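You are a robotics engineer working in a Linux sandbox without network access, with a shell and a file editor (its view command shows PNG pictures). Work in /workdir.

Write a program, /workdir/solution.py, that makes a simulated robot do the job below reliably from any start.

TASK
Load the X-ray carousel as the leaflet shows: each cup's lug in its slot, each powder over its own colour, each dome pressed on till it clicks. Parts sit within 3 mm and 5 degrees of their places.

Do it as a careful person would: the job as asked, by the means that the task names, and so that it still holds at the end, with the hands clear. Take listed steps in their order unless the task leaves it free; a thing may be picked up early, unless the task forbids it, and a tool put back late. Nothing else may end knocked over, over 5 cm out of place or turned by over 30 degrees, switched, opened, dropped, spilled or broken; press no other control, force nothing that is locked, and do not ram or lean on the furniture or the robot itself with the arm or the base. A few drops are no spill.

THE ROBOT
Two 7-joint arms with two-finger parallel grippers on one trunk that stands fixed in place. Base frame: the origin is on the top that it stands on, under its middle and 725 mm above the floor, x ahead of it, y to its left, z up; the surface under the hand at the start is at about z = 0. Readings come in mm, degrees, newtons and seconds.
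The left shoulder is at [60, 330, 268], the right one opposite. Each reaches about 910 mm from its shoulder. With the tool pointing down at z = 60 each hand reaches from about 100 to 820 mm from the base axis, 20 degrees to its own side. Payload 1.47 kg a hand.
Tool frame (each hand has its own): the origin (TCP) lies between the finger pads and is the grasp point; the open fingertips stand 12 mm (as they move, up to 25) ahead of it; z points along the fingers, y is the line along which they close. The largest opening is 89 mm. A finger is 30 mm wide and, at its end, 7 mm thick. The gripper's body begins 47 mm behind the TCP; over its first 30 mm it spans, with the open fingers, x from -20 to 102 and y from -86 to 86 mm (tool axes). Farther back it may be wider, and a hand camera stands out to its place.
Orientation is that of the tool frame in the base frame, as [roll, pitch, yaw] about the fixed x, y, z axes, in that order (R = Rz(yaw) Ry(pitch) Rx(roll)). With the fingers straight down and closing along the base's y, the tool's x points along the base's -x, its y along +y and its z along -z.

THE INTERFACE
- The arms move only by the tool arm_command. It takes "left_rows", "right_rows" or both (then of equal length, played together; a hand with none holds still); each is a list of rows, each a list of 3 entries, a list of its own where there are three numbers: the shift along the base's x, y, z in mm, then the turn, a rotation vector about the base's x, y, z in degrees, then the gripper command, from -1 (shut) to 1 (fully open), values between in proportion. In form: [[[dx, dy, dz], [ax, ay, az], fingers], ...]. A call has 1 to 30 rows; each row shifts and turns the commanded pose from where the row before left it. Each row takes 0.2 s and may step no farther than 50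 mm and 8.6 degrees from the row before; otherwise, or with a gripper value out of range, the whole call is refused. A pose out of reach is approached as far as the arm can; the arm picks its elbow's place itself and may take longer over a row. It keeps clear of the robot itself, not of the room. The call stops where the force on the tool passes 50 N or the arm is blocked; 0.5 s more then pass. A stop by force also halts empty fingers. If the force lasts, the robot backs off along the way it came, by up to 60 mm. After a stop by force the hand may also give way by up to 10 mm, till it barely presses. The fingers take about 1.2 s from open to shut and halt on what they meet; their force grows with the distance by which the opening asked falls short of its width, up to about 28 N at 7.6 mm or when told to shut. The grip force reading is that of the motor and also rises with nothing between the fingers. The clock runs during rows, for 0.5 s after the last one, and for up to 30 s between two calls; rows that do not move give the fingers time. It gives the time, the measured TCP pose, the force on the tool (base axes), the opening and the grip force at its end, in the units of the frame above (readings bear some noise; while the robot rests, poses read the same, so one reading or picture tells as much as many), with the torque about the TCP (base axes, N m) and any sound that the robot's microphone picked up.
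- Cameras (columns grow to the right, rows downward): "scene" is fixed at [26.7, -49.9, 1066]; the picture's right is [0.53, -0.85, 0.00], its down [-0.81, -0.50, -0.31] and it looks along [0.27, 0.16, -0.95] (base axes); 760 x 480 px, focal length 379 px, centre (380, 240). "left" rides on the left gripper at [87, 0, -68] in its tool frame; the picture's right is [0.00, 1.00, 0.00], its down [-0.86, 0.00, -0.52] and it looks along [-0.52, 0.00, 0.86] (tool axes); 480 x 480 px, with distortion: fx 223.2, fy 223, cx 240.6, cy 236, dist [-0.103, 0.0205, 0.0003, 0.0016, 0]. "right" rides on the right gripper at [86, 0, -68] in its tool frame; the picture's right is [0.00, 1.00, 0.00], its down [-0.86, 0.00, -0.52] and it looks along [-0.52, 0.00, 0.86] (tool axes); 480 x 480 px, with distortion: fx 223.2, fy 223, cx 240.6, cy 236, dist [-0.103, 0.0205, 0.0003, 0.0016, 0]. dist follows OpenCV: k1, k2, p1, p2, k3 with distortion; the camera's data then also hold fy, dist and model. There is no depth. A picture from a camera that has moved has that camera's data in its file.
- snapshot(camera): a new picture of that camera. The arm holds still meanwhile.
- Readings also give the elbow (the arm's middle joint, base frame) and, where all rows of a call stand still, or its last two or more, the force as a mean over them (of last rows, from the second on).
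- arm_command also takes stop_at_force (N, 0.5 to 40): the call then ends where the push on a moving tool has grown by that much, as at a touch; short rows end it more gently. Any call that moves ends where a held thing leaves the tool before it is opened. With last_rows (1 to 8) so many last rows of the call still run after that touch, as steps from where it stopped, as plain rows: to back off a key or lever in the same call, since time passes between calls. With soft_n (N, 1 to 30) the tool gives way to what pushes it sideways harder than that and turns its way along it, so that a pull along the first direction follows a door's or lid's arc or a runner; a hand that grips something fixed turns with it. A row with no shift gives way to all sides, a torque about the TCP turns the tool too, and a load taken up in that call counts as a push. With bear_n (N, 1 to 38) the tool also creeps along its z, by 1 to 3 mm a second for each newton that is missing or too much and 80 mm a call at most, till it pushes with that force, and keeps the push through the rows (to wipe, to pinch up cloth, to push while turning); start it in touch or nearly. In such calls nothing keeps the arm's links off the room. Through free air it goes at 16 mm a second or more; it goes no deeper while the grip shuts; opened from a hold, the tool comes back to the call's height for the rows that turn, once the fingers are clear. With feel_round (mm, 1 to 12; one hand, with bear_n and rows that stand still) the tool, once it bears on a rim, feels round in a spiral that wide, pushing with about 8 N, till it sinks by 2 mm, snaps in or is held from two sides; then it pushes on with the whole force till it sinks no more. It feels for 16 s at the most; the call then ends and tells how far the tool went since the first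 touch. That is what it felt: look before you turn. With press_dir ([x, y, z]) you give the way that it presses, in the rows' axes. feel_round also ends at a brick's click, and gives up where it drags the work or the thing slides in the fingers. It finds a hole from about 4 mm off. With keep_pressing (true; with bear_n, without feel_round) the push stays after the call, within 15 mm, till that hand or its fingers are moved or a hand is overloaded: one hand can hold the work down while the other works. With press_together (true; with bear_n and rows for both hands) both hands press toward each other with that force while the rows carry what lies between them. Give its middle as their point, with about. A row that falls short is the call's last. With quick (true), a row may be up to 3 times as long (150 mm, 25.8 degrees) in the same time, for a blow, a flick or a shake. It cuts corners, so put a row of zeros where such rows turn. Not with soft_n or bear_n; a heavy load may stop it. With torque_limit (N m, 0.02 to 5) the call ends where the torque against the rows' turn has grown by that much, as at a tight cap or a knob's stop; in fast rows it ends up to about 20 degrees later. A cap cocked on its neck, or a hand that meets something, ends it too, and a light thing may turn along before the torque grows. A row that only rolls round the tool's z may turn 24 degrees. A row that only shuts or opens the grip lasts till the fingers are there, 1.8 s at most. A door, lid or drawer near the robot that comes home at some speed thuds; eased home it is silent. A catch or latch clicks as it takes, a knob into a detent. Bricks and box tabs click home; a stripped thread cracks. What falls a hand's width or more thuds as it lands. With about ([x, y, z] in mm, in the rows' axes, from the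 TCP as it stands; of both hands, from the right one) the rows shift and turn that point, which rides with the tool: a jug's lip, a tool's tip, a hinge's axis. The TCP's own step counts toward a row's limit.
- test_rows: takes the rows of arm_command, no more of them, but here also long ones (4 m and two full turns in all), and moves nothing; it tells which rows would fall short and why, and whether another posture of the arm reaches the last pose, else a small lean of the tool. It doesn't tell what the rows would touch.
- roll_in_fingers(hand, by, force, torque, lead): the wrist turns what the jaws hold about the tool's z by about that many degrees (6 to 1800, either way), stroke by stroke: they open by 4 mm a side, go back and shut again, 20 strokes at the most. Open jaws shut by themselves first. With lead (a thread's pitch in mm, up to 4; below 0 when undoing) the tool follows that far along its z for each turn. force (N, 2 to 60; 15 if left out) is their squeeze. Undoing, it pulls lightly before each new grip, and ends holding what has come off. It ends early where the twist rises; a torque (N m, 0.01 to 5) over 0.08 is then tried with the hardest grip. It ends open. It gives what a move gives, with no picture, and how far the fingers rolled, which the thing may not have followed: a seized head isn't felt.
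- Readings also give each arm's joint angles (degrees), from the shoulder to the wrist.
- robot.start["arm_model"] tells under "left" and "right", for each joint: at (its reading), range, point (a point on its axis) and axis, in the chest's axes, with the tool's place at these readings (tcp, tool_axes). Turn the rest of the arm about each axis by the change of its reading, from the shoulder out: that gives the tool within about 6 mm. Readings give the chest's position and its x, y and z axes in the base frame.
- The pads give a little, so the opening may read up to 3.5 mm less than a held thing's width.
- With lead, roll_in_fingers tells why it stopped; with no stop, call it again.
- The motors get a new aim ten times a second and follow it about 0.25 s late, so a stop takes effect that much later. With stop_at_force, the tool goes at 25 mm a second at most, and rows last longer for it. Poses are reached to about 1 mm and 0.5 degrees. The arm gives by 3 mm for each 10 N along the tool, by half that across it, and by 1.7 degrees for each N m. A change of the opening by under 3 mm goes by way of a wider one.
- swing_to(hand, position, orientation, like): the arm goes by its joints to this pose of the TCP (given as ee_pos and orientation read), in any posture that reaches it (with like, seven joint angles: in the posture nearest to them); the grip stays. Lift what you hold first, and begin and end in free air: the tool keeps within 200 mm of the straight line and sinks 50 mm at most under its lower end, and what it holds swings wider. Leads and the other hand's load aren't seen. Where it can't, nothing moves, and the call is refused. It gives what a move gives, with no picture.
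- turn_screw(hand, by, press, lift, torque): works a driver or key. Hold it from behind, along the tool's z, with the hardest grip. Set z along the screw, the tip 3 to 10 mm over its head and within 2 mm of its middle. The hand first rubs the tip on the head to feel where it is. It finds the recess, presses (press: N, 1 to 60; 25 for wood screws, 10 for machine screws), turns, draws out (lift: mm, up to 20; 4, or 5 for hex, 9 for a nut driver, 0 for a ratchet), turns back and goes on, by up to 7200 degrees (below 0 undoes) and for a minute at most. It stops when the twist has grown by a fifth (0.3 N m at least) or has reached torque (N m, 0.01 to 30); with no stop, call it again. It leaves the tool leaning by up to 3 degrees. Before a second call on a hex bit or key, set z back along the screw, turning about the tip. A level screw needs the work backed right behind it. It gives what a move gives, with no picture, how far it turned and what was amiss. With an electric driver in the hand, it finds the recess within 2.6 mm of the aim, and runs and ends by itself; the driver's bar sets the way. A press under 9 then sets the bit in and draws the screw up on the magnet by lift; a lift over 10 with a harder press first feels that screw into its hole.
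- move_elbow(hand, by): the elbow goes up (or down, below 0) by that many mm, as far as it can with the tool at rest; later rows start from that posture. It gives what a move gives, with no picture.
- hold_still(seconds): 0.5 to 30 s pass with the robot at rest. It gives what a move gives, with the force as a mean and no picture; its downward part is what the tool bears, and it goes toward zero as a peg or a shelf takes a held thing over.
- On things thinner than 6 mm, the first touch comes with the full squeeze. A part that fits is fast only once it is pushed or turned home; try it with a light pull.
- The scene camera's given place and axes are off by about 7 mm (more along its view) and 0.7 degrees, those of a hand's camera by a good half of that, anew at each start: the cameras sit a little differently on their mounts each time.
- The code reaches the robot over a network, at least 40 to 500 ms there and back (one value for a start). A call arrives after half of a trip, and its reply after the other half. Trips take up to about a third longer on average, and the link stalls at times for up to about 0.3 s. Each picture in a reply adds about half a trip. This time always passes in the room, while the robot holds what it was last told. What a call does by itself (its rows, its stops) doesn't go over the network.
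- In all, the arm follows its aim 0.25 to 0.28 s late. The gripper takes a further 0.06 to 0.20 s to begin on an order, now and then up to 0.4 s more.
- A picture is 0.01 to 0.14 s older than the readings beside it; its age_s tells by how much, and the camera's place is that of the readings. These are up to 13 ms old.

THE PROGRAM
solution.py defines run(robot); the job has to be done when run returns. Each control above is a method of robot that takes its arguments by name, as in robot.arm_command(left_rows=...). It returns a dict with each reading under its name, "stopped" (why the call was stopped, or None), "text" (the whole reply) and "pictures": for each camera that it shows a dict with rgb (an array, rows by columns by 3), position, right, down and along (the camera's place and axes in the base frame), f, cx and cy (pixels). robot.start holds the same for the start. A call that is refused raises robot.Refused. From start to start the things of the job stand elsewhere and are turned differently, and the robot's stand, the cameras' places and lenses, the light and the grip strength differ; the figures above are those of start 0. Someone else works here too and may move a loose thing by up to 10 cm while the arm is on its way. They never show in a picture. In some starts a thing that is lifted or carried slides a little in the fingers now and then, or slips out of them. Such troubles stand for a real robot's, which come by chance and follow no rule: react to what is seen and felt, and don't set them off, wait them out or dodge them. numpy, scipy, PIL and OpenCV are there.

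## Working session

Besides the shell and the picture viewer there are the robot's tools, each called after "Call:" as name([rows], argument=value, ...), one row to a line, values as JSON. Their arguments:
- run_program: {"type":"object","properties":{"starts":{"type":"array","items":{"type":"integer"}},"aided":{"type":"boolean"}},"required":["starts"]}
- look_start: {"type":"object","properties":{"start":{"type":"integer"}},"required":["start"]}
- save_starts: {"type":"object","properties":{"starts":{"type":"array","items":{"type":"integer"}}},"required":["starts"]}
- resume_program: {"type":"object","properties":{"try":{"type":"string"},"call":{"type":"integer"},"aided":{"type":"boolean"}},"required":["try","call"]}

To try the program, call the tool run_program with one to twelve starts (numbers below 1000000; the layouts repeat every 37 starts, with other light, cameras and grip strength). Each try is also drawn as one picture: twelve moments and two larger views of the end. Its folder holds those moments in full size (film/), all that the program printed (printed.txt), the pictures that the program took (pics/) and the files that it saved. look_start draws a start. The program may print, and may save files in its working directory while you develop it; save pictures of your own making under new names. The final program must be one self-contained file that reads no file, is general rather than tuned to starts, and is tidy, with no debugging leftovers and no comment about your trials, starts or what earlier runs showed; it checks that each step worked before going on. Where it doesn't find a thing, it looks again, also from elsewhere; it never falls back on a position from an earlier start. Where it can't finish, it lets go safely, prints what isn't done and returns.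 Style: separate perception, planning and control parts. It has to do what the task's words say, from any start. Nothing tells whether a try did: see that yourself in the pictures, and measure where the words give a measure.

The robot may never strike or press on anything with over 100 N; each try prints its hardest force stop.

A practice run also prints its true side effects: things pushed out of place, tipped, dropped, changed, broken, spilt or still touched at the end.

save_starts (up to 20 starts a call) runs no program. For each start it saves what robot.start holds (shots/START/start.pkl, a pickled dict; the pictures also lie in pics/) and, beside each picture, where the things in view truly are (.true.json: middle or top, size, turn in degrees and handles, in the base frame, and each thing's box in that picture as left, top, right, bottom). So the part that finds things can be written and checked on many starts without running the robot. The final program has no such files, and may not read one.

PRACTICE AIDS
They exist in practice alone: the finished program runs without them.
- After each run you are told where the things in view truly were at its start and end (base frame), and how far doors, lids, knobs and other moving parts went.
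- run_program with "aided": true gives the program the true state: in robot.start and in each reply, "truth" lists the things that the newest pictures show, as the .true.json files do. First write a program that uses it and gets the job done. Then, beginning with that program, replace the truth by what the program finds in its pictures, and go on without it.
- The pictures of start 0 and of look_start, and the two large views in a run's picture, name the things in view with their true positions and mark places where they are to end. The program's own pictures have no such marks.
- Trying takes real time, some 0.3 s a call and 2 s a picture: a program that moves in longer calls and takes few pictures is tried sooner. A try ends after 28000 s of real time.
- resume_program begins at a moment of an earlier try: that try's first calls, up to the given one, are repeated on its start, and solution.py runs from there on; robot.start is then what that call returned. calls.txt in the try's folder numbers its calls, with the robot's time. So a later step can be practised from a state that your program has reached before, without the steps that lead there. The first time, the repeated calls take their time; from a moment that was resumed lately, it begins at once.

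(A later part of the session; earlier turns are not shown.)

View /workdir/runs/053_start470/film.png

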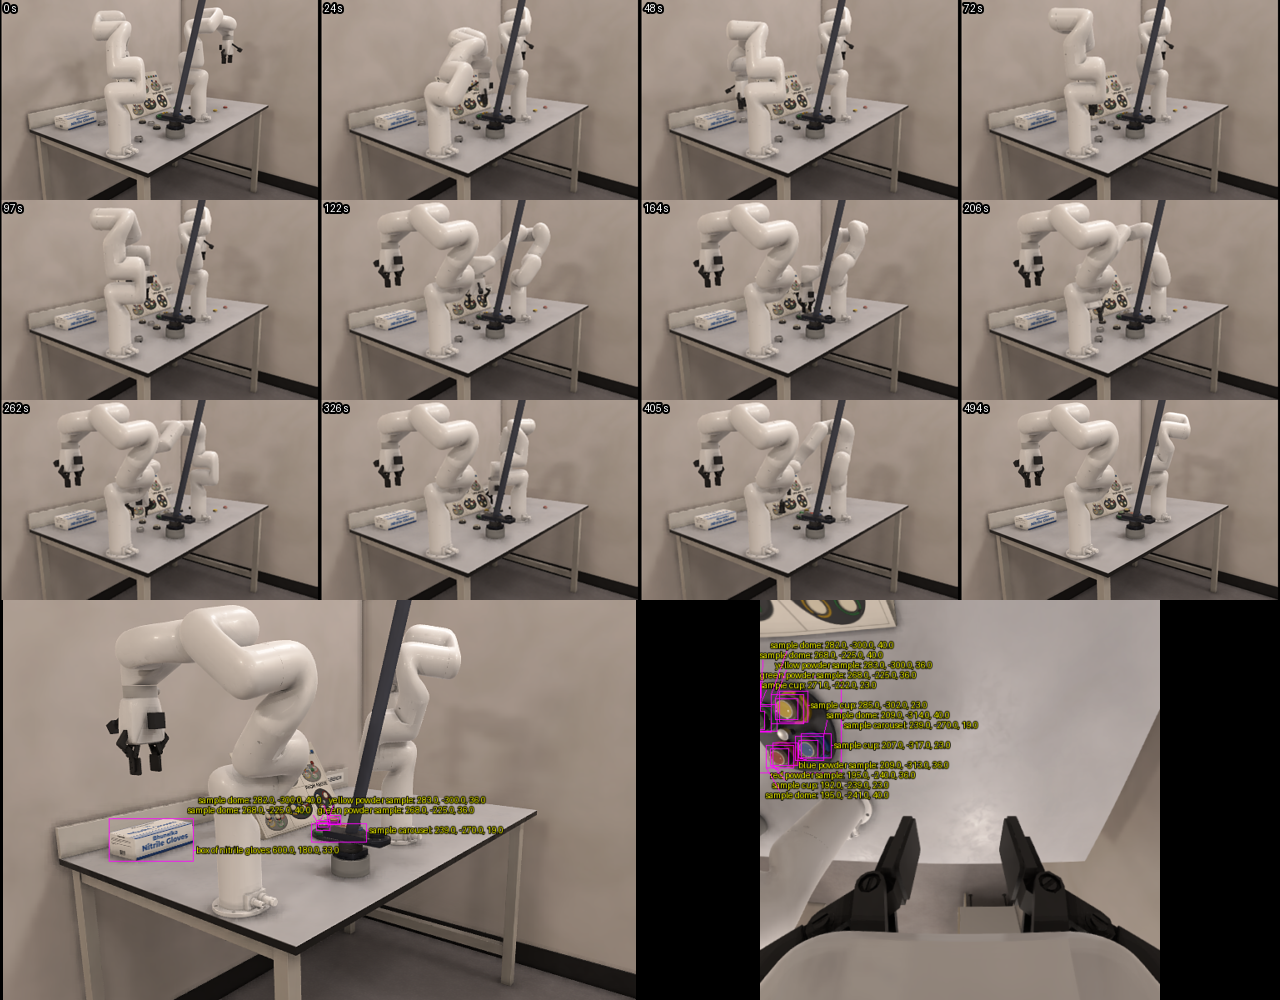

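Call:
run_program(starts=[477,478,479,480,481,482,483,484,485,486,487,488])

```text
start 477: the program ran to its end; ended at 461 s after 288 calls; force stops 0; side effects: none; picture: runs/054_start477/film.png
truly, at the start (base frame, mm): sample carousel middle [236.0, 125.0, 19.0], turned -96.0 degrees; sample cup middle [386.0, 291.0, 11.0], turned 155.0 degrees; blue powder sample middle [400.0, 201.0, 7.0], turned 120.0 degrees; sample cup middle [429.0, 498.0, 11.0], turned 4.0 degrees; red powder sample middle [383.0, 26.0, 7.0], turned -167.0 degrees; sample cup middle [313.0, 375.0, 11.0], turned -48.0 degrees; green powder sample middle [401.0, 107.0, 7.0], turned 70.0 degrees; sample cup middle [251.0, 550.0, 11.0], turned 82.0 degrees; yellow powder sample middle [242.0, -29.0, 7.0], turned -169.0 degrees; sample dome middle [243.0, 296.0, 12.0], turned -104.0 degrees; sample dome middle [204.0, 449.0, 12.0], turned -60.0 degrees; sample dome middle [414.0, -70.0, 12.0], turned -57.0 degrees; sample dome middle [362.0, -160.0, 12.0], turned -27.0 degrees; leaflet middle [606.0, 94.0, 133.0], turned -86.0 degrees
truly, at the end (base frame, mm): sample carousel middle [235.0, 126.0, 19.0], turned -96.0 degrees; sample cup middle [200.0, 170.0, 23.0], turned 128.0 degrees; blue powder sample middle [277.0, 159.0, 36.0], turned 119.0 degrees; sample cup middle [191.0, 91.0, 23.0], turned -141.0 degrees; red powder sample middle [269.0, 84.0, 36.0], turned -158.0 degrees; sample cup middle [271.0, 81.0, 23.0], turned -50.0 degrees; green powder sample middle [193.0, 93.0, 36.0], turned 70.0 degrees; sample cup middle [280.0, 162.0, 23.0], turned 39.0 degrees; yellow powder sample middle [202.0, 167.0, 36.0], turned -171.0 degrees; sample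 dome middle [202.0, 167.0, 40.0], turned -106.0 degrees; sample dome middle [277.0, 159.0, 40.0], turned -92.0 degrees; sample dome middle [269.0, 84.0, 40.0], turned -58.0 degrees; sample dome middle [194.0, 93.0, 40.0], turned -48.0 degrees
Setback: the dome no longer sits well in the fingers.
The carousel is loaded.

start 478: the program ran to its end; ended at 560 s after 279 calls; force stops 0; side effects: none; picture: runs/054_start478/film.png
truly, at the start (base frame, mm): sample carousel middle [241.0, 122.0, 19.0], turned 4.0 degrees; sample cup middle [431.0, 229.0, 11.0], turned 165.0 degrees; blue powder sample middle [340.0, -146.0, 7.0], turned -148.0 degrees; sample cup middle [197.0, 407.0, 11.0], turned 93.0 degrees; sample cup middle [283.0, 428.0, 11.0], turned -141.0 degrees; sample cup middle [260.0, 280.0, 11.0], turned 32.0 degrees; yellow powder sample middle [377.0, 167.0, 7.0], turned 77.0 degrees; sample dome middle [360.0, 331.0, 12.0], turned 138.0 degrees; sample dome middle [97.0, 449.0, 12.0], turned 36.0 degrees; sample dome middle [407.0, -16.0, 12.0], turned 10.0 degrees; sample dome middle [541.0, -259.0, 12.0], turned -43.0 degrees; leaflet middle [601.0, 151.0, 133.0], turned -96.0 degrees
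truly, at the end (base frame, mm): sample carousel middle [242.0, 122.0, 19.0], turned 4.0 degrees; sample cup middle [280.0, 164.0, 23.0], turned 48.0 degrees; blue powder sample middle [201.0, 157.0, 36.0], turned -159.0 degrees; sample cup middle [199.0, 160.0, 23.0], turned 140.0 degrees; red powder sample middle [278.0, 161.0, 36.0], turned 2.0 degrees; sample cup middle [204.0, 80.0, 23.0], turned -132.0 degrees; green powder sample middle [282.0, 87.0, 36.0], turned -90.0 degrees; sample cup middle [285.0, 85.0, 23.0], turned -42.0 degrees; yellow powder sample middle [207.0, 83.0, 36.0], turned 66.0 degrees; sample dome middle [277.0, 161.0, 40.0], turned 126.0 degrees; sample dome middle [202.0, 157.0, 40.0], turned 5.0 degrees; sample dome middle [282.0, 87.0, 40.0], turned 19.0 degrees; sample dome middle [207.0, 83.0, 40.0], turned -25.0 degrees
Setback: a dome is not where it was seen.
The carousel is loaded.

start 479: the program ran to its end; ended at 484 s after 269 calls; force stops 0; side effects: none; picture: runs/054_start479/film.png
truly, at the start (base frame, mm): sample carousel middle [205.0, 101.0, 19.0], turned 17.0 degrees; sample cup middle [412.0, 7.0, 11.0], turned -168.0 degrees; blue powder sample middle [331.0, -226.0, 7.0], turned -173.0 degrees; sample cup middle [428.0, 108.0, 11.0], turned -132.0 degrees; red powder sample middle [318.0, -115.0, 7.0], turned 36.0 degrees; sample cup middle [547.0, 347.0, 11.0], turned -163.0 degrees; green powder sample middle [558.0, -333.0, 7.0], turned -147.0 degrees; sample cup middle [323.0, 335.0, 11.0], turned 165.0 degrees; yellow powder sample middle [473.0, -376.0, 7.0], turned -157.0 degrees; sample dome middle [188.0, 294.0, 12.0], turned 137.0 degrees; sample dome middle [440.0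, 416.0, 12.0], turned 93.0 degrees; sample dome middle [232.0, -147.0, 12.0], turned -10.0 degrees; sample dome middle [400.0, -230.0, 12.0], turned -155.0 degrees; leaflet middle [596.0, -71.0, 133.0], turned -90.0 degrees
truly, at the end (base frame, mm): sample carousel middle [205.0, 101.0, 19.0], turned 17.0 degrees; sample cup middle [255.0, 75.0, 23.0], turned -27.0 degrees; blue powder sample middle [159.0, 125.0, 36.0], turned -161.0 degrees; sample cup middle [179.0, 51.0, 23.0], turned -118.0 degrees; red powder sample middle [230.0, 148.0, 36.0], turned 27.0 degrees; sample cup middle [156.0, 127.0, 23.0], turned 152.0 degrees; green powder sample middle [252.0, 76.0, 36.0], turned -85.0 degrees; sample cup middle [232.0, 152.0, 23.0], turned 62.0 degrees; yellow powder sample middle [180.0, 54.0, 36.0], turned -125.0 degrees; sample dome middle [159.0, 125.0, 40.0], turned 129.0 degrees; sample dome middle [230.0, 148.0, 40.0], turned 84.0 degrees; sample dome middle [252.0, 76.0, 40.0], turned 3.0 degrees; sample dome middle [181.0, 54.0, 40.0], turned -144.0 degrees
The carousel is loaded.

start 480: the program ran to its end; ended at 474 s after 293 calls; force stops 0; side effects: none; picture: runs/054_start480/film.png
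truly, at the start (base frame, mm): sample carousel middle [210.0, 94.0, 19.0], turned 0.0 degrees; sample cup middle [279.0, 259.0, 11.0], turned 41.0 degrees; blue powder sample middle [257.0, -96.0, 7.0], turned -8.0 degrees; sample cup middle [280.0, 436.0, 11.0], turned 115.0 degrees; red powder sample middle [92.0, -35.0, 7.0], turned 107.0 degrees; sample cup middle [-21.0, 202.0, 11.0], turned -30.0 degrees; green powder sample middle [376.0, 28.0, 7.0], turned 137.0 degrees; sample cup middle [162.0, 558.0, 11.0], turned 7.0 degrees; yellow powder sample middle [61.0, 72.0, 7.0], turned -151.0 degrees; sample dome middle [279.0, 571.0, 12.0], turned -21.0 degrees; sample dome middle [398.0, 478.0, 12.0], turned -12.0 degrees; sample dome middle [207.0, -186.0, 12.0], turned -163.0 degrees; sample dome middle [435.0, -238.0, 12.0], turned -100.0 degrees; leaflet middle [574.0, 132.0, 133.0], turned -82.0 degrees
truly, at the end (base frame, mm): sample carousel middle [210.0, 94.0, 19.0], turned 0.0 degrees; sample cup middle [250.0, 133.0, 23.0], turned 45.0 degrees; blue powder sample middle [172.0, 132.0, 36.0], turned -3.0 degrees; sample cup middle [169.0, 134.0, 23.0], turned 136.0 degrees; red powder sample middle [247.0, 131.0, 36.0], turned 101.0 degrees; sample cup middle [169.0, 53.0, 23.0], turned -134.0 degrees; green powder sample middle [247.0, 56.0, 36.0], turned 142.0 degrees; sample cup middle [250.0, 53.0, 23.0], turned -45.0 degrees; yellow powder sample middle [172.0, 56.0, 36.0], turned 144.0 degrees; sample dome middle [247.0, 131.0, 40.0], turned -6.0 degrees; sample dome middle [172.0, 132.0, 40.0], turned -37.0 degrees; sample dome middle [172.0, 56.0, 40.0], turned 165.0 degrees; sample dome middle [247.0, 56.0, 40.0], turned -93.0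 degrees
Setback: a dome is not where it was seen.
Setback: stopped in row 13 (right hand): the held thing left the tool.
Setback: stopped in row 6 (right hand): the held thing left the tool.
The carousel is loaded.

start 481: the program ran to its end; ended at 420 s after 272 calls; force stops 0; side effects: none; picture: runs/054_start481/film.png
truly, at the start (base frame, mm): sample carousel middle [272.0, 173.0, 19.0], turned -142.0 degrees; sample cup middle [133.0, 424.0, 11.0], turned 86.0 degrees; blue powder sample middle [320.0, -86.0, 7.0], turned -103.0 degrees; sample cup middle [358.0, 371.0, 11.0], turned -8.0 degrees; red powder sample middle [454.0, -151.0, 7.0], turned 129.0 degrees; sample cup middle [452.0, 374.0, 11.0], turned 93.0 degrees; green powder sample middle [216.0, -209.0, 7.0], turned 126.0 degrees; sample cup middle [240.0, 402.0, 11.0], turned -17.0 degrees; yellow powder sample middle [265.0, 329.0, 7.0], turned 9.0 degrees; sample dome middle [578.0, 531.0, 12.0], turned 172.0 degrees; sample dome middle [380.0, 588.0, 12.0], turned 174.0 degrees; sample dome middle [170.0, 0.0, 12.0], turned 20.0 degrees; sample dome middle [427.0, 4.0, 12.0], turned 27.0 degrees; leaflet middle [618.0, 120.0, 133.0], turned -94.0 degrees
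truly, at the end (base frame, mm): sample carousel middle [272.0, 173.0, 19.0], turned -142.0 degrees; sample cup middle [216.0, 180.0, 23.0], turned 173.0 degrees; blue powder sample middle [325.0, 167.0, 36.0], turned -81.0 degrees; sample cup middle [329.0, 166.0, 23.0], turned -7.0 degrees; red powder sample middle [266.0, 120.0, 36.0], turned 131.0 degrees; sample cup middle [279.0, 229.0, 23.0], turned 83.0 degrees; green powder sample middle [219.0, 179.0, 36.0], turned 108.0 degrees; sample cup middle [265.0, 116.0, 23.0], turned -97.0 degrees; yellow powder sample middle [279.0, 225.0, 36.0], turned 11.0 degrees; sample dome middle [220.0, 179.0, 40.0], turned 165.0 degrees; sample dome middle [279.0, 225.0, 40.0], turned 156.0 degrees; sample dome middle [265.0, 120.0, 40.0], turned 13.0 degrees; sample dome middle [325.0, 167.0, 40.0], turned 30.0 degrees
The carousel is loaded.

start 482: the program ran to its end; ended at 594 s after 303 calls; force stops 0; side effects: none; picture: runs/054_start482/film.png
truly, at the start (base frame, mm): sample carousel middle [242.0, 100.0, 19.0], turned 59.0 degrees; blue powder sample middle [264.0, -120.0, 7.0], turned 128.0 degrees; sample cup middle [357.0, 344.0, 11.0], turned -125.0 degrees; red powder sample middle [327.0, -189.0, 7.0], turned 123.0 degrees; sample cup middle [439.0, 244.0, 11.0], turned 14.0 degrees; green powder sample middle [95.0, -167.0, 7.0], turned -109.0 degrees; sample cup middle [454.0, 595.0, 11.0], turned 142.0 degrees; yellow powder sample middle [418.0, -49.0, 7.0], turned 162.0 degrees; sample dome middle [485.0, 451.0, 12.0], turned 157.0 degrees; sample dome middle [291.0, 505.0, 12.0], turned -78.0 degrees; sample dome middle [247.0, -253.0, 12.0], turned -113.0 degrees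; sample dome middle [549.0, -281.0, 12.0], turned 152.0 degrees; leaflet middle [597.0, 86.0, 133.0], turned -94.0 degrees
truly, at the end (base frame, mm): sample carousel middle [242.0, 100.0, 19.0], turned 59.0 degrees; sample cup middle [188.0, 86.0, 23.0], turned -165.0 degrees; blue powder sample middle [191.0, 87.0, 36.0], turned 133.0 degrees; sample cup middle [256.0, 45.0, 23.0], turned -76.0 degrees; red powder sample middle [229.0, 151.0, 36.0], turned 127.0 degrees; sample cup middle [297.0, 113.0, 23.0], turned 15.0 degrees; green powder sample middle [294.0, 112.0, 36.0], turned -105.0 degrees; sample cup middle [228.0, 154.0, 23.0], turned 104.0 degrees; yellow powder sample middle [255.0, 49.0, 36.0], turned 175.0 degrees; sample dome middle [294.0, 112.0, 40.0], turned 152.0 degrees; sample dome middle [229.0, 151.0, 40.0], turned -84.0 degrees; sample dome middle [191.0, 87.0, 40.0], turned -118.0 degrees; sample dome middle [255.0, 49.0, 40.0], turned 141.0 degrees
Setback: stopped in row 9 (left hand): the held thing left the tool.
Setback: a cup is not where it was seen.
Setback: stopped in row 14 (right hand): the held thing left the tool.
The carousel is loaded.

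start 483: the program ran to its end; ended at 547 s after 291 calls; force stops 0; side effects: none; picture: runs/054_start483/film.png
truly, at the start (base frame, mm): sample carousel middle [304.0, -71.0, 19.0], turned -79.0 degrees; sample cup middle [105.0, -171.0, 11.0], turned 88.0 degrees; blue powder sample middle [361.0, -306.0, 7.0], turned -167.0 degrees; sample cup middle [183.0, 415.0, 11.0], turned -167.0 degrees; red powder sample middle [242.0, -409.0, 7.0], turned -93.0 degrees; sample cup middle [189.0, 297.0, 11.0], turned 166.0 degrees; green powder sample middle [256.0, -338.0, 7.0], turned -25.0 degrees; sample cup middle [230.0, 85.0, 11.0], turned 64.0 degrees; yellow powder sample middle [78.0, -37.0, 7.0], turned -7.0 degrees; sample dome middle [338.0, 217.0, 12.0], turned -88.0 degrees; sample dome middle [519.0, 263.0, 12.0], turned 27.0 degrees; sample dome middle [340.0, -388.0, 12.0], turned -163.0 degrees; sample dome middle [245.0, -230.0, 12.0], turned -125.0 degrees; leaflet middle [583.0, -92.0, 133.0], turned -85.0 degrees; box of nitrile gloves middle [650.0, 430.0, 33.0], turned -86.0 degrees
truly, at the end (base frame, mm): sample carousel middle [304.0, -72.0, 19.0], turned -80.0 degrees; sample cup middle [257.0, -40.0, 23.0], turned 145.0 degrees; blue powder sample middle [334.0, -28.0, 36.0], turned -152.0 degrees; sample cup middle [271.0, -119.0, 23.0], turned -124.0 degrees; red powder sample middle [347.0, -102.0, 36.0], turned -87.0 degrees; sample cup middle [350.0, -104.0, 23.0], turned -33.0 degrees; green powder sample middle [274.0, -116.0, 36.0], turned -19.0 degrees; sample cup middle [336.0, -25.0, 23.0], turned 56.0 degrees; yellow powder sample middle [260.0, -42.0, 36.0], turned 14.0 degrees; sample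 dome middle [334.0, -28.0, 40.0], turned -82.0 degrees; sample dome middle [260.0, -42.0, 40.0], turned 12.0 degrees; sample dome middle [273.0, -115.0, 40.0], turned -157.0 degrees; sample dome middle [347.0, -102.0, 40.0], turned -117.0 degrees; box of nitrile gloves middle [650.0, 430.0, 33.0], turned -86.0 degrees
The carousel is loaded.

start 484: the program ran to its end; ended at 376 s after 213 calls; force stops 0; side effects: none; picture: runs/054_start484/film.png
truly, at the start (base frame, mm): sample carousel middle [269.0, -117.0, 19.0], turned -91.0 degrees; sample cup middle [124.0, 19.0, 11.0], turned -93.0 degrees; blue powder sample middle [388.0, -346.0, 7.0], turned 64.0 degrees; sample cup middle [94.0, 111.0, 11.0], turned 107.0 degrees; sample cup middle [225.0, 61.0, 11.0], turned 118.0 degrees; green powder sample middle [299.0, -401.0, 7.0], turned 122.0 degrees; sample cup middle [375.0, 176.0, 11.0], turned 37.0 degrees; yellow powder sample middle [268.0, -546.0, 7.0], turned 17.0 degrees; sample dome middle [455.0, 346.0, 12.0], turned 107.0 degrees; sample dome middle [353.0, 322.0, 12.0], turned 170.0 degrees; sample dome middle [187.0, -293.0, 12.0], turned -101.0 degrees; sample dome middle [467.0, -183.0, 12.0], turned 180.0 degrees; leaflet middle [628.0, -31.0, 133.0], turned -87.0 degrees
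truly, at the end (base frame, mm): sample carousel middle [198.0, -98.0, 19.0], turned -93.0 degrees; sample cup middle [237.0, -140.0, 23.0], turned -48.0 degrees; blue powder sample middle [237.0, -63.0, 36.0], turned 77.0 degrees; sample cup middle [156.0, -136.0, 23.0], turned -138.0 degrees; red powder sample middle [118.0, -400.0, 7.0], turned -21.0 degrees; sample cup middle [160.0, -56.0, 23.0], turned 132.0 degrees; green powder sample middle [158.0, -133.0, 36.0], turned 134.0 degrees; sample cup middle [240.0, -60.0, 23.0], turned 43.0 degrees; yellow powder sample middle [163.0, -59.0, 36.0], turned 30.0 degrees; sample dome middle [455.0, 346.0, 12.0], turned 107.0 degrees; sample dome middle [353.0, 322.0, 12.0], turned 170.0 degrees; sample dome middle [187.0, -293.0, 12.0], turned -101.0 degrees; sample dome middle [467.0, -183.0, 12.0], turned 180.0 degrees
Setback: the views of the carousel do not agree.
Setback: a cup is not where it was seen.
Setback: the right hand has no free way.
Setback: the right hand has no free way.
Setback: the right hand has no free way.
Setback: the right hand has no free way.
Setback: the right hand has no free way.
Setback: the right hand has no free way.
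Setback: the right hand has no free way.
Setback: the right hand has no free way.
Setback: the right hand has no free way.
Setback: the right hand has no free way.
Setback: the right hand has no free way.
Setback: the right hand has no free way.
Setback: the right hand has no free way.
Setback: the right hand has no free way.
Setback: the right hand has no free way.
Setback: the right hand has no free way.
Setback: the right hand has no free way.
Setback: the right hand has no free way.
Setback: the right hand has no free way.
Setback: the right hand has no free way.
Setback: the right hand has no free way.
Setback: the right hand has no free way.
Setback: the right hand has no free way.
Setback: the right hand has no free way.
Setback: the right hand has no free way.
Setback: the right hand has no free way.
Setback: the right hand has no free way.
Stopping: not every powder could be put in its place.
Not done: the powder at red, the dome at red, the dome at blue, the dome at yellow, the dome at green.

start 485: the program ran to its end; ended at 500 s after 283 calls; force stops 0; side effects: none; picture: runs/054_start485/film.png
truly, at the start (base frame, mm): sample carousel middle [468.0, -240.0, 19.0], turned -144.0 degrees; sample cup middle [299.0, -160.0, 11.0], turned 6.0 degrees; blue powder sample middle [637.0, -409.0, 7.0], turned 45.0 degrees; sample cup middle [231.0, -203.0, 11.0], turned -54.0 degrees; red powder sample middle [584.0, -431.0, 7.0], turned 46.0 degrees; green powder sample middle [360.0, -533.0, 7.0], turned 69.0 degrees; sample cup middle [-47.0, -126.0, 11.0], turned 72.0 degrees; yellow powder sample middle [569.0, -339.0, 7.0], turned -121.0 degrees; sample dome middle [252.0, 20.0, 12.0], turned -17.0 degrees; sample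 dome middle [235.0, -98.0, 12.0], turned -75.0 degrees; sample dome middle [612.0, -535.0, 12.0], turned 6.0 degrees; sample dome middle [365.0, -428.0, 12.0], turned 179.0 degrees; leaflet middle [594.0, 0.0, 133.0], turned -44.0 degrees
truly, at the end (base frame, mm): sample carousel middle [467.0, -240.0, 19.0], turned -145.0 degrees; sample cup middle [477.0, -183.0, 23.0], turned 81.0 degrees; blue powder sample middle [520.0, -249.0, 36.0], turned 45.0 degrees; sample cup middle [524.0, -249.0, 23.0], turned -9.0 degrees; red powder sample middle [457.0, -292.0, 36.0], turned 46.0 degrees; sample cup middle [457.0, -296.0, 23.0], turned -99.0 degrees; green powder sample middle [415.0, -231.0, 36.0], turned 80.0 degrees; sample cup middle [411.0, -231.0, 23.0], turned 170.0 degrees; yellow powder sample middle [476.0, -187.0, 36.0], turned -110.0 degrees; sample dome middle [458.0, -292.0, 40.0], turned -16.0 degrees; sample dome middle [476.0, -187.0, 40.0], turned -75.0 degrees; sample dome middle [520.0, -249.0, 40.0], turned 5.0 degrees; sample dome middle [415.0, -231.0, 40.0], turned 180.0 degrees; box of nitrile gloves middle [297.0, 410.0, 33.0], turned -41.0 degrees; leaflet middle [594.0, 0.0, 133.0], turned -44.0 degrees
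Setback: a cup is not where it was seen.
Setback: a cup is not where it was seen.
The carousel is loaded.

start 486: the program ran to its end; ended at 547 s after 299 calls; force stops 0; side effects: none; picture: runs/054_start486/film.png
truly, at the start (base frame, mm): sample carousel middle [346.0, 186.0, 19.0], turned -142.0 degrees; sample cup middle [320.0, 367.0, 11.0], turned -45.0 degrees; blue powder sample middle [286.0, -3.0, 7.0], turned -134.0 degrees; sample cup middle [188.0, 665.0, 11.0], turned 32.0 degrees; red powder sample middle [375.0, 24.0, 7.0], turned -1.0 degrees; sample cup middle [169.0, 124.0, 11.0], turned 139.0 degrees; green powder sample middle [148.0, -104.0, 7.0], turned 45.0 degrees; sample cup middle [109.0, 474.0, 11.0], turned -4.0 degrees; yellow powder sample middle [379.0, -157.0, 7.0], turned 5.0 degrees; sample dome middle [352.0, 463.0, 12.0], turned -3.0 degrees; sample dome middle [363.0, 638.0, 12.0], turned 70.0 degrees; sample dome middle [455.0, -4.0, 12.0], turned -32.0 degrees; sample dome middle [266.0, -160.0, 12.0], turned 173.0 degrees; leaflet middle [628.0, 144.0, 133.0], turned -96.0 degrees
truly, at the end (base frame, mm): sample carousel middle [346.0, 186.0, 19.0], turned -142.0 degrees; sample cup middle [403.0, 179.0, 23.0], turned -6.0 degrees; blue powder sample middle [399.0, 180.0, 36.0], turned -130.0 degrees; sample cup middle [352.0, 243.0, 23.0], turned 83.0 degrees; red powder sample middle [339.0, 134.0, 36.0], turned 2.0 degrees; sample cup middle [289.0, 193.0, 23.0], turned 173.0 degrees; green powder sample middle [293.0, 193.0, 36.0], turned 49.0 degrees; sample cup middle [339.0, 130.0, 23.0], turned -97.0 degrees; yellow powder sample middle [352.0, 239.0, 36.0], turned -13.0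 degrees; sample dome middle [352.0, 239.0, 40.0], turned -10.0 degrees; sample dome middle [293.0, 193.0, 40.0], turned 74.0 degrees; sample dome middle [339.0, 133.0, 40.0], turned -39.0 degrees; sample dome middle [399.0, 179.0, 40.0], turned 157.0 degrees
Setback: stopped in row 16 (left hand): the held thing left the tool.
Setback: a cup is not where it was seen.
Setback: a cup is not where it was seen.
The carousel is loaded.

start 487: the program ran to its end; ended at 394 s after 256 calls; force stops 0; side effects: none; picture: runs/054_start487/film.png
truly, at the start (base frame, mm): sample carousel middle [338.0, 237.0, 19.0], turned -102.0 degrees; sample cup middle [305.0, 442.0, 11.0], turned -4.0 degrees; blue powder sample middle [161.0, 326.0, 7.0], turned 89.0 degrees; sample cup middle [503.0, 475.0, 11.0], turned -58.0 degrees; sample cup middle [394.0, 396.0, 11.0], turned -24.0 degrees; sample cup middle [280.0, 545.0, 11.0], turned -103.0 degrees; yellow powder sample middle [336.0, 38.0, 7.0], turned 36.0 degrees; sample dome middle [209.0, 417.0, 12.0], turned -58.0 degrees; sample dome middle [338.0, 685.0, 12.0], turned -3.0 degrees; sample dome middle [442.0, -80.0, 12.0], turned -128.0 degrees; sample dome middle [267.0, -145.0, 12.0], turned 179.0 degrees; leaflet middle [591.0, 190.0, 133.0], turned -97.0 degrees
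truly, at the end (base frame, mm): sample carousel middle [338.0, 237.0, 19.0], turned -102.0 degrees; sample cup middle [385.0, 268.0, 23.0], turned 32.0 degrees; blue powder sample middle [382.0, 266.0, 36.0], turned 92.0 degrees; sample cup middle [307.0, 285.0, 23.0], turned 123.0 degrees; red powder sample middle [366.0, 193.0, 36.0], turned -170.0 degrees; sample cup middle [368.0, 190.0, 23.0], turned -57.0 degrees; green powder sample middle [292.0, 209.0, 36.0], turned 67.0 degrees; sample cup middle [290.0, 207.0, 23.0], turned -148.0 degrees; yellow powder sample middle [309.0, 282.0, 36.0], turned 19.0 degrees; sample dome middle [309.0, 282.0, 40.0], turned -56.0 degrees; sample dome middle [382.0, 266.0, 40.0], turned -12.0 degrees; sample dome middle [366.0, 193.0, 40.0], turned -136.0 degrees; sample dome middle [293.0, 209.0, 40.0], turned -178.0 degrees
Setback: the left hand did not get hold of the cup.
The carousel is loaded.

start 488: the program ran to its end; ended at 505 s after 258 calls; force stops 0; side effects: none; picture: runs/054_start488/film.png
truly, at the start (base frame, mm): sample carousel middle [368.0, -162.0, 19.0], turned -143.0 degrees; sample cup middle [486.0, -306.0, 11.0], turned -135.0 degrees; blue powder sample middle [633.0, -213.0, 7.0], turned 151.0 degrees; sample cup middle [218.0, -250.0, 11.0], turned -14.0 degrees; red powder sample middle [619.0, -395.0, 7.0], turned -79.0 degrees; sample cup middle [251.0, -34.0, 11.0], turned 15.0 degrees; green powder sample middle [223.0, -341.0, 7.0], turned -63.0 degrees; sample cup middle [129.0, -91.0, 11.0], turned 8.0 degrees; yellow powder sample middle [489.0, -572.0, 7.0], turned 127.0 degrees; sample dome middle [37.0, 102.0, 12.0], turned 94.0 degrees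; sample dome middle [170.0, -6.0, 12.0], turned 108.0 degrees; sample dome middle [438.0, -385.0, 12.0], turned 84.0 degrees; sample dome middle [676.0, -462.0, 12.0], turned 60.0 degrees; leaflet middle [508.0, 85.0, 133.0], turned -47.0 degrees
truly, at the end (base frame, mm): sample carousel middle [368.0, -162.0, 19.0], turned -143.0 degrees; sample cup middle [361.0, -219.0, 23.0], turned -98.0 degrees; blue powder sample middle [421.0, -170.0, 36.0], turned 144.0 degrees; sample cup middle [312.0, -155.0, 23.0], turned 173.0 degrees; red powder sample middle [361.0, -216.0, 36.0], turned -92.0 degrees; sample cup middle [376.0, -107.0, 23.0], turned 83.0 degrees; green powder sample middle [315.0, -155.0, 36.0], turned -61.0 degrees; sample cup middle [424.0, -171.0, 23.0], turned -8.0 degrees; yellow powder sample middle [375.0, -111.0, 36.0], turned 128.0 degrees; sample dome middle [375.0, -111.0, 40.0], turned 86.0 degrees; sample dome middle [315.0, -155.0, 40.0], turned 90.0 degrees; sample dome middle [361.0, -215.0, 40.0], turned 96.0 degrees; sample dome middle [421.0, -170.0, 40.0], turned 62.0 degrees; leaflet middle [508.0, 85.0, 133.0], turned -47.0 degrees; box of nitrile gloves middle [297.0, 410.0, 33.0], turned -41.0 degrees
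Setback: the right hand did not get hold of the cup.
Setback: stopped in row 6 (right hand): the held thing left the tool.
The carousel is loaded.
```

View /workdir/runs/054_start484/film.png

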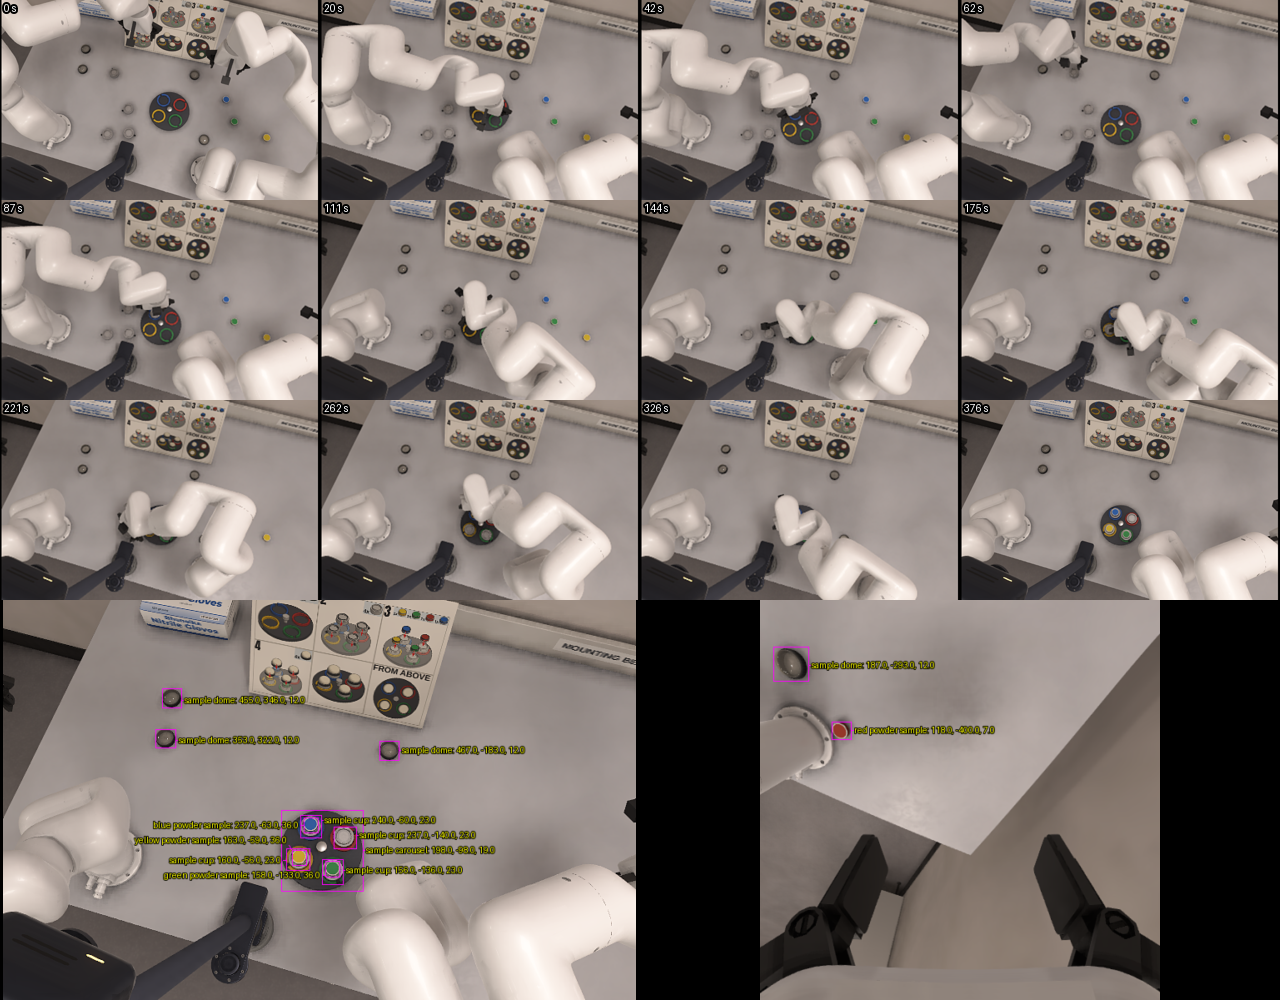

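```bash
cd /workdir && tail -42 runs/054_start484/calls.txt | tr '\n' ';'; echo; ls runs/054_start484/pics | grep png | tail -40 | tr '\n' ' '; cat dev/hooks.py; cat dev/resume2.py
```

```text
172 317.3 s arm_command;173 319.0 s arm_command;174 319.1 s snapshot;175 320.9 s arm_command;176 321.2 s test_rows;177 325.9 s arm_command;178 327.3 s move_elbow;179 327.5 s snapshot;180 330.9 s arm_command;181 332.3 s arm_command;182 334.0 s arm_command;183 334.1 s snapshot;184 337.0 s arm_command;185 337.2 s snapshot;186 338.4 s snapshot;187 339.5 s snapshot;188 340.6 s snapshot;189 341.8 s snapshot;190 342.8 s snapshot;191 344.0 s snapshot;192 345.3 s snapshot;193 346.5 s snapshot;194 347.7 s snapshot;195 348.9 s snapshot;196 350.1 s snapshot;197 351.3 s snapshot;198 352.6 s snapshot;199 353.8 s snapshot;200 355.1 s snapshot;201 356.2 s snapshot;202 357.6 s snapshot;203 358.8 s snapshot;204 360.0 s snapshot;205 361.2 s snapshot;206 362.5 s snapshot;207 363.8 s snapshot;208 364.9 s snapshot;209 366.2 s snapshot;210 367.6 s snapshot;211 368.9 s test_rows;212 374.1 s arm_command;213 375.8 s move_elbow;
145_right.png 151_right.png 155_right.png 161_right.png 166_right.png 172_right.png 177_right.png 183_right.png 190_right.png 194_right.png 200_right.png 207_right.png 213_right.png 217_right.png 219_right.png 220_right.png 221_right.png 222_right.png 223_right.png 224_right.png 225_right.png 227_right.png 228_right.png 229_right.png 230_right.png 231_right.png 232_right.png 233_right.png 234_right.png 235_right.png 236_right.png 237_right.png 238_right.png 239_right.png 240_right.png 241_right.png 243_right.png 244_right.png 245_right.png 246_right.png 

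# ---------------- development hooks (not part of the final program) ----------------
import pickle as _pk, time as _tm, traceback as _tb
np.set_printoptions(suppress=True, precision=1, linewidth=220)
_LOG = open('log.txt', 'w'); _REC = []
def _log(*a): print(*a, file=_LOG, flush=True)
class _Spy:
    def __init__(s, r): s.r = r; s.start = r.start; s.Refused = r.Refused; s.n = 0; s.last = r.start; s.truth = None
    def __getattr__(s, name):
        f = getattr(s.r, name)
        def g(**k):
            s.n += 1; r = f(**k)
            if name == 'snapshot':
                s.truth = r.get('truth'); j = s.job
                _REC.append(dict(n=s.n, cam=k['camera'], pic=r['pictures'][k['camera']], read={'truth': s.truth}, last={a: b for a, b in s.last.items() if a not in ('pictures', 'arm_model')},
                    tag=[f.name for f in _tb.extract_stack() if f.name in vars(Job)], mount=j.cameras.mounts.get(k['camera']), cal=k['camera'] in j.cameras.calibrated, grip=j.grip, held=j.held and (j.held.shape.name, j.held.colour),
                    loaded=dict(j.world.loaded), carousel=j.world.carousel, leaflet=j.world.leaflet))
                _log(f'   #{s.n} snap {len(_REC)-1} {k["camera"]}')
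            elif name == 'test_rows':
                if 'every row' not in r['text']: _log(f'   #{s.n} TEST', r['text'][:330].replace('\n', ' '))
            else:
                h = k.get('hand') or ('left' if 'left_rows' in k else 'right'); s.last = r
                _log(f'   #{s.n} t{r["t"]} {name[:5]} {h[0]} n{len(k.get(h+"_rows", []))}', {a: b for a, b in k.items() if a in ('stop_at_force', 'bear_n', 'feel_round', 'soft_n')} or '', np.array(r[h+'_ee_pos']), np.array(r[h+'_orientation']), 'F', np.array(r[h+'_force']), 'gap', r[h+'_finger_gap'],
                     'J', np.round(r[h+'_joint angles']).astype(int), ('STOP ' + r['stopped'][:90]) if r['stopped'] else '', ('HEARD ' + str(r['heard'])) if r.get('heard') else '', _held(s.job, r, h))
            return r
        return g
def _p(T): return f'{origin(T)} yaw {yaw_of(T):.1f} tilt {min(tilt_of(T),180-tilt_of(T)):.1f}'
def _g(T): return f'{np.round(origin(T),2).tolist()} pitch {np.degrees(np.arcsin(T[0,2])):.1f} spin {yaw_of(T):.1f}'
def _true(spy, T):
    if not spy.truth: return ''
    t = min([t for t in spy.truth if 'sample' in t['name'] and 'carou' not in t['name']] or spy.truth, key=lambda t: length(np.array(t['centre']) - origin(T) - [0, 0, 10]))
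    c = np.array([*t['centre'][:2], t['foot_top_z'][0]]) - (4 * direction(t['yaw']) if 'cup' in t['name'] else 0)
    return f"| TRUE {t['name']} err {origin(T)-c} yaw {t['yaw']} tilt {t['tilt']}"
def _held(j, r, h):
    if not (j.held and r.get('truth')): return ''
    T = frame(r[h+'_ee_pos']); T[:3,:3] = Rotation.from_euler('xyz', r[h+'_orientation'], degrees=True).as_matrix(); P = T @ j.grip
    mid = apply(P, np.array([[4 * (j.held.shape is CUP), 0, j.held.shape.height / 2]]))[0]
    t = min(r['truth'], key=lambda t: length(np.array(t['centre']) - mid))
    return f"HELD d{(np.array(t['centre']) - mid) @ T[:3,:3]} yaw {wrap(t['yaw'] - yaw_of(P)):.0f} tilt {t['tilt']}"
def _wrap(cls, name, pre=None, post=None):
    f = getattr(cls, name)
    def g(self, *a, **k):
        if pre: _log(name, pre(self, *a, **k))
        try: r = f(self, *a, **k)
        except Setback as e:
            if not hasattr(e, 'seen'): _log('SETBACK in', name, e); e.seen = 1
            raise
        if post: _log(' ', name, '->', post(self, r, *a, **k))
        return r
    setattr(cls, name, g)
def _parts(w): return ' '.join(f"{str(p)[0]}{p.shape.name[0] if p.colour else ''}{origin(p.pose)[:2 if p.pose[2,3]<1 else 3].round().astype(int).tolist()}e{p.error:.0f}s{p.score*10:.0f}{'L'*int(p.lug_seen)}".replace(' ', '') for p in w.parts)
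_wrap(Job, 'survey', None, lambda j, r: _p(j.world.leaflet) + _parts(j.world))
_wrap(Job, 'search', lambda j: '', lambda j, r: _parts(j.world))
_wrap(Job, 'calibrate', lambda j: j.hand, lambda j, r: f'{origin(j.cameras.mounts[j.hand])} {_p(j.world.carousel)}')
_wrap(Job, 'reach_for', lambda j, h, p: f'=========== {h} {p} {_p(p.pose)} real {_tm.time()-_T0:.0f} | {_parts(j.world)}', lambda j, g, h, p: f'{g.station or "RELAY"} cost {g.cost:.0f} {_p(p.pose)} tool {to_polar(h, g.tool)} {_true(j.robot, p.pose)}')
_wrap(Job, 'pick', None, lambda j, r, g: _g(j.grip))
_wrap(Job, 'check_grip', None, lambda j, r, v: f'{r} ' + _g(j.grip) + _true(j.robot, j.arms[j.hand].tool @ j.grip))
_wrap(Job, 'insert', lambda j, s, *a, **k: f'{s} {a} carousel {_p(j.world.carousel)}', lambda j, r, *a, **k: r)
_wrap(Arms, 'touch_down', None, lambda a, r, h, g, **k: f'off {origin(a[h].tool)-origin(g)}')
for _n in ('recover', 'rest', 'seek_lost', 'leave', 'examine'): _wrap(Job, _n, lambda j, *a, **k: j.hand)
for _n in ('seat', 'travel', 'choose', 'load'): _wrap(Job, _n)
_fl = find_lying
def find_lying(views, world, part, centre, reach):
    P, sc = _fl(views, world, part, centre, reach)
    _REC[-1]['lying'] = (part.shape.name, part.colour, centre, reach, [(p.shape.name, p.pose, p.colour) for p in world.parts], world.carousel)
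    if P is not None: _log('LYING', len(views), part, _p(P), f'score {sc:.2f}', _true(_SPY, P))
    return P, sc
_run = run
def run(robot):
    global _T0, _SPY
    _T0 = _tm.time(); _SPY = spy = _Spy(robot); init = Job.__init__
    def hook(self, r): init(self, r); spy.job = self
    Job.__init__ = hook
    try: _run(spy)
    except Exception: _log(_tb.format_exc()); print('CRASH', _tb.format_exc()[-300:])
    finally: _pk.dump(_REC, open('shots.pkl', 'wb')); _log('END real', _tm.time() - _T0)
_ff = find_fallen
def find_fallen(views, colour, centre, reach):
    P, sc = _ff(views, colour, centre, reach)
    if len(views) > 1 or tilt_of(P) > 60: _log('FALLEN', len(views), colour, _p(P @ frame([0, 0, 7])), f"{tilt_of(P):.0f} {sc}", [(t['centre'], t['tilt']) for t in _SPY.truth or [] if colour in t['name']])
    return P, sc
_run2 = run
def run(robot):
    robot.start['pictures'] = {c: robot.snapshot(camera=c)['pictures'][c] for c in ('left', 'right', 'scene')}
    _run2(robot)
_init0 = Job.__init__
def _init1(self, r):
    _init0(self, r); self.world.loaded.update(red=2, blue=2, yellow=2, green=1)
Job.__init__ = _init1
```

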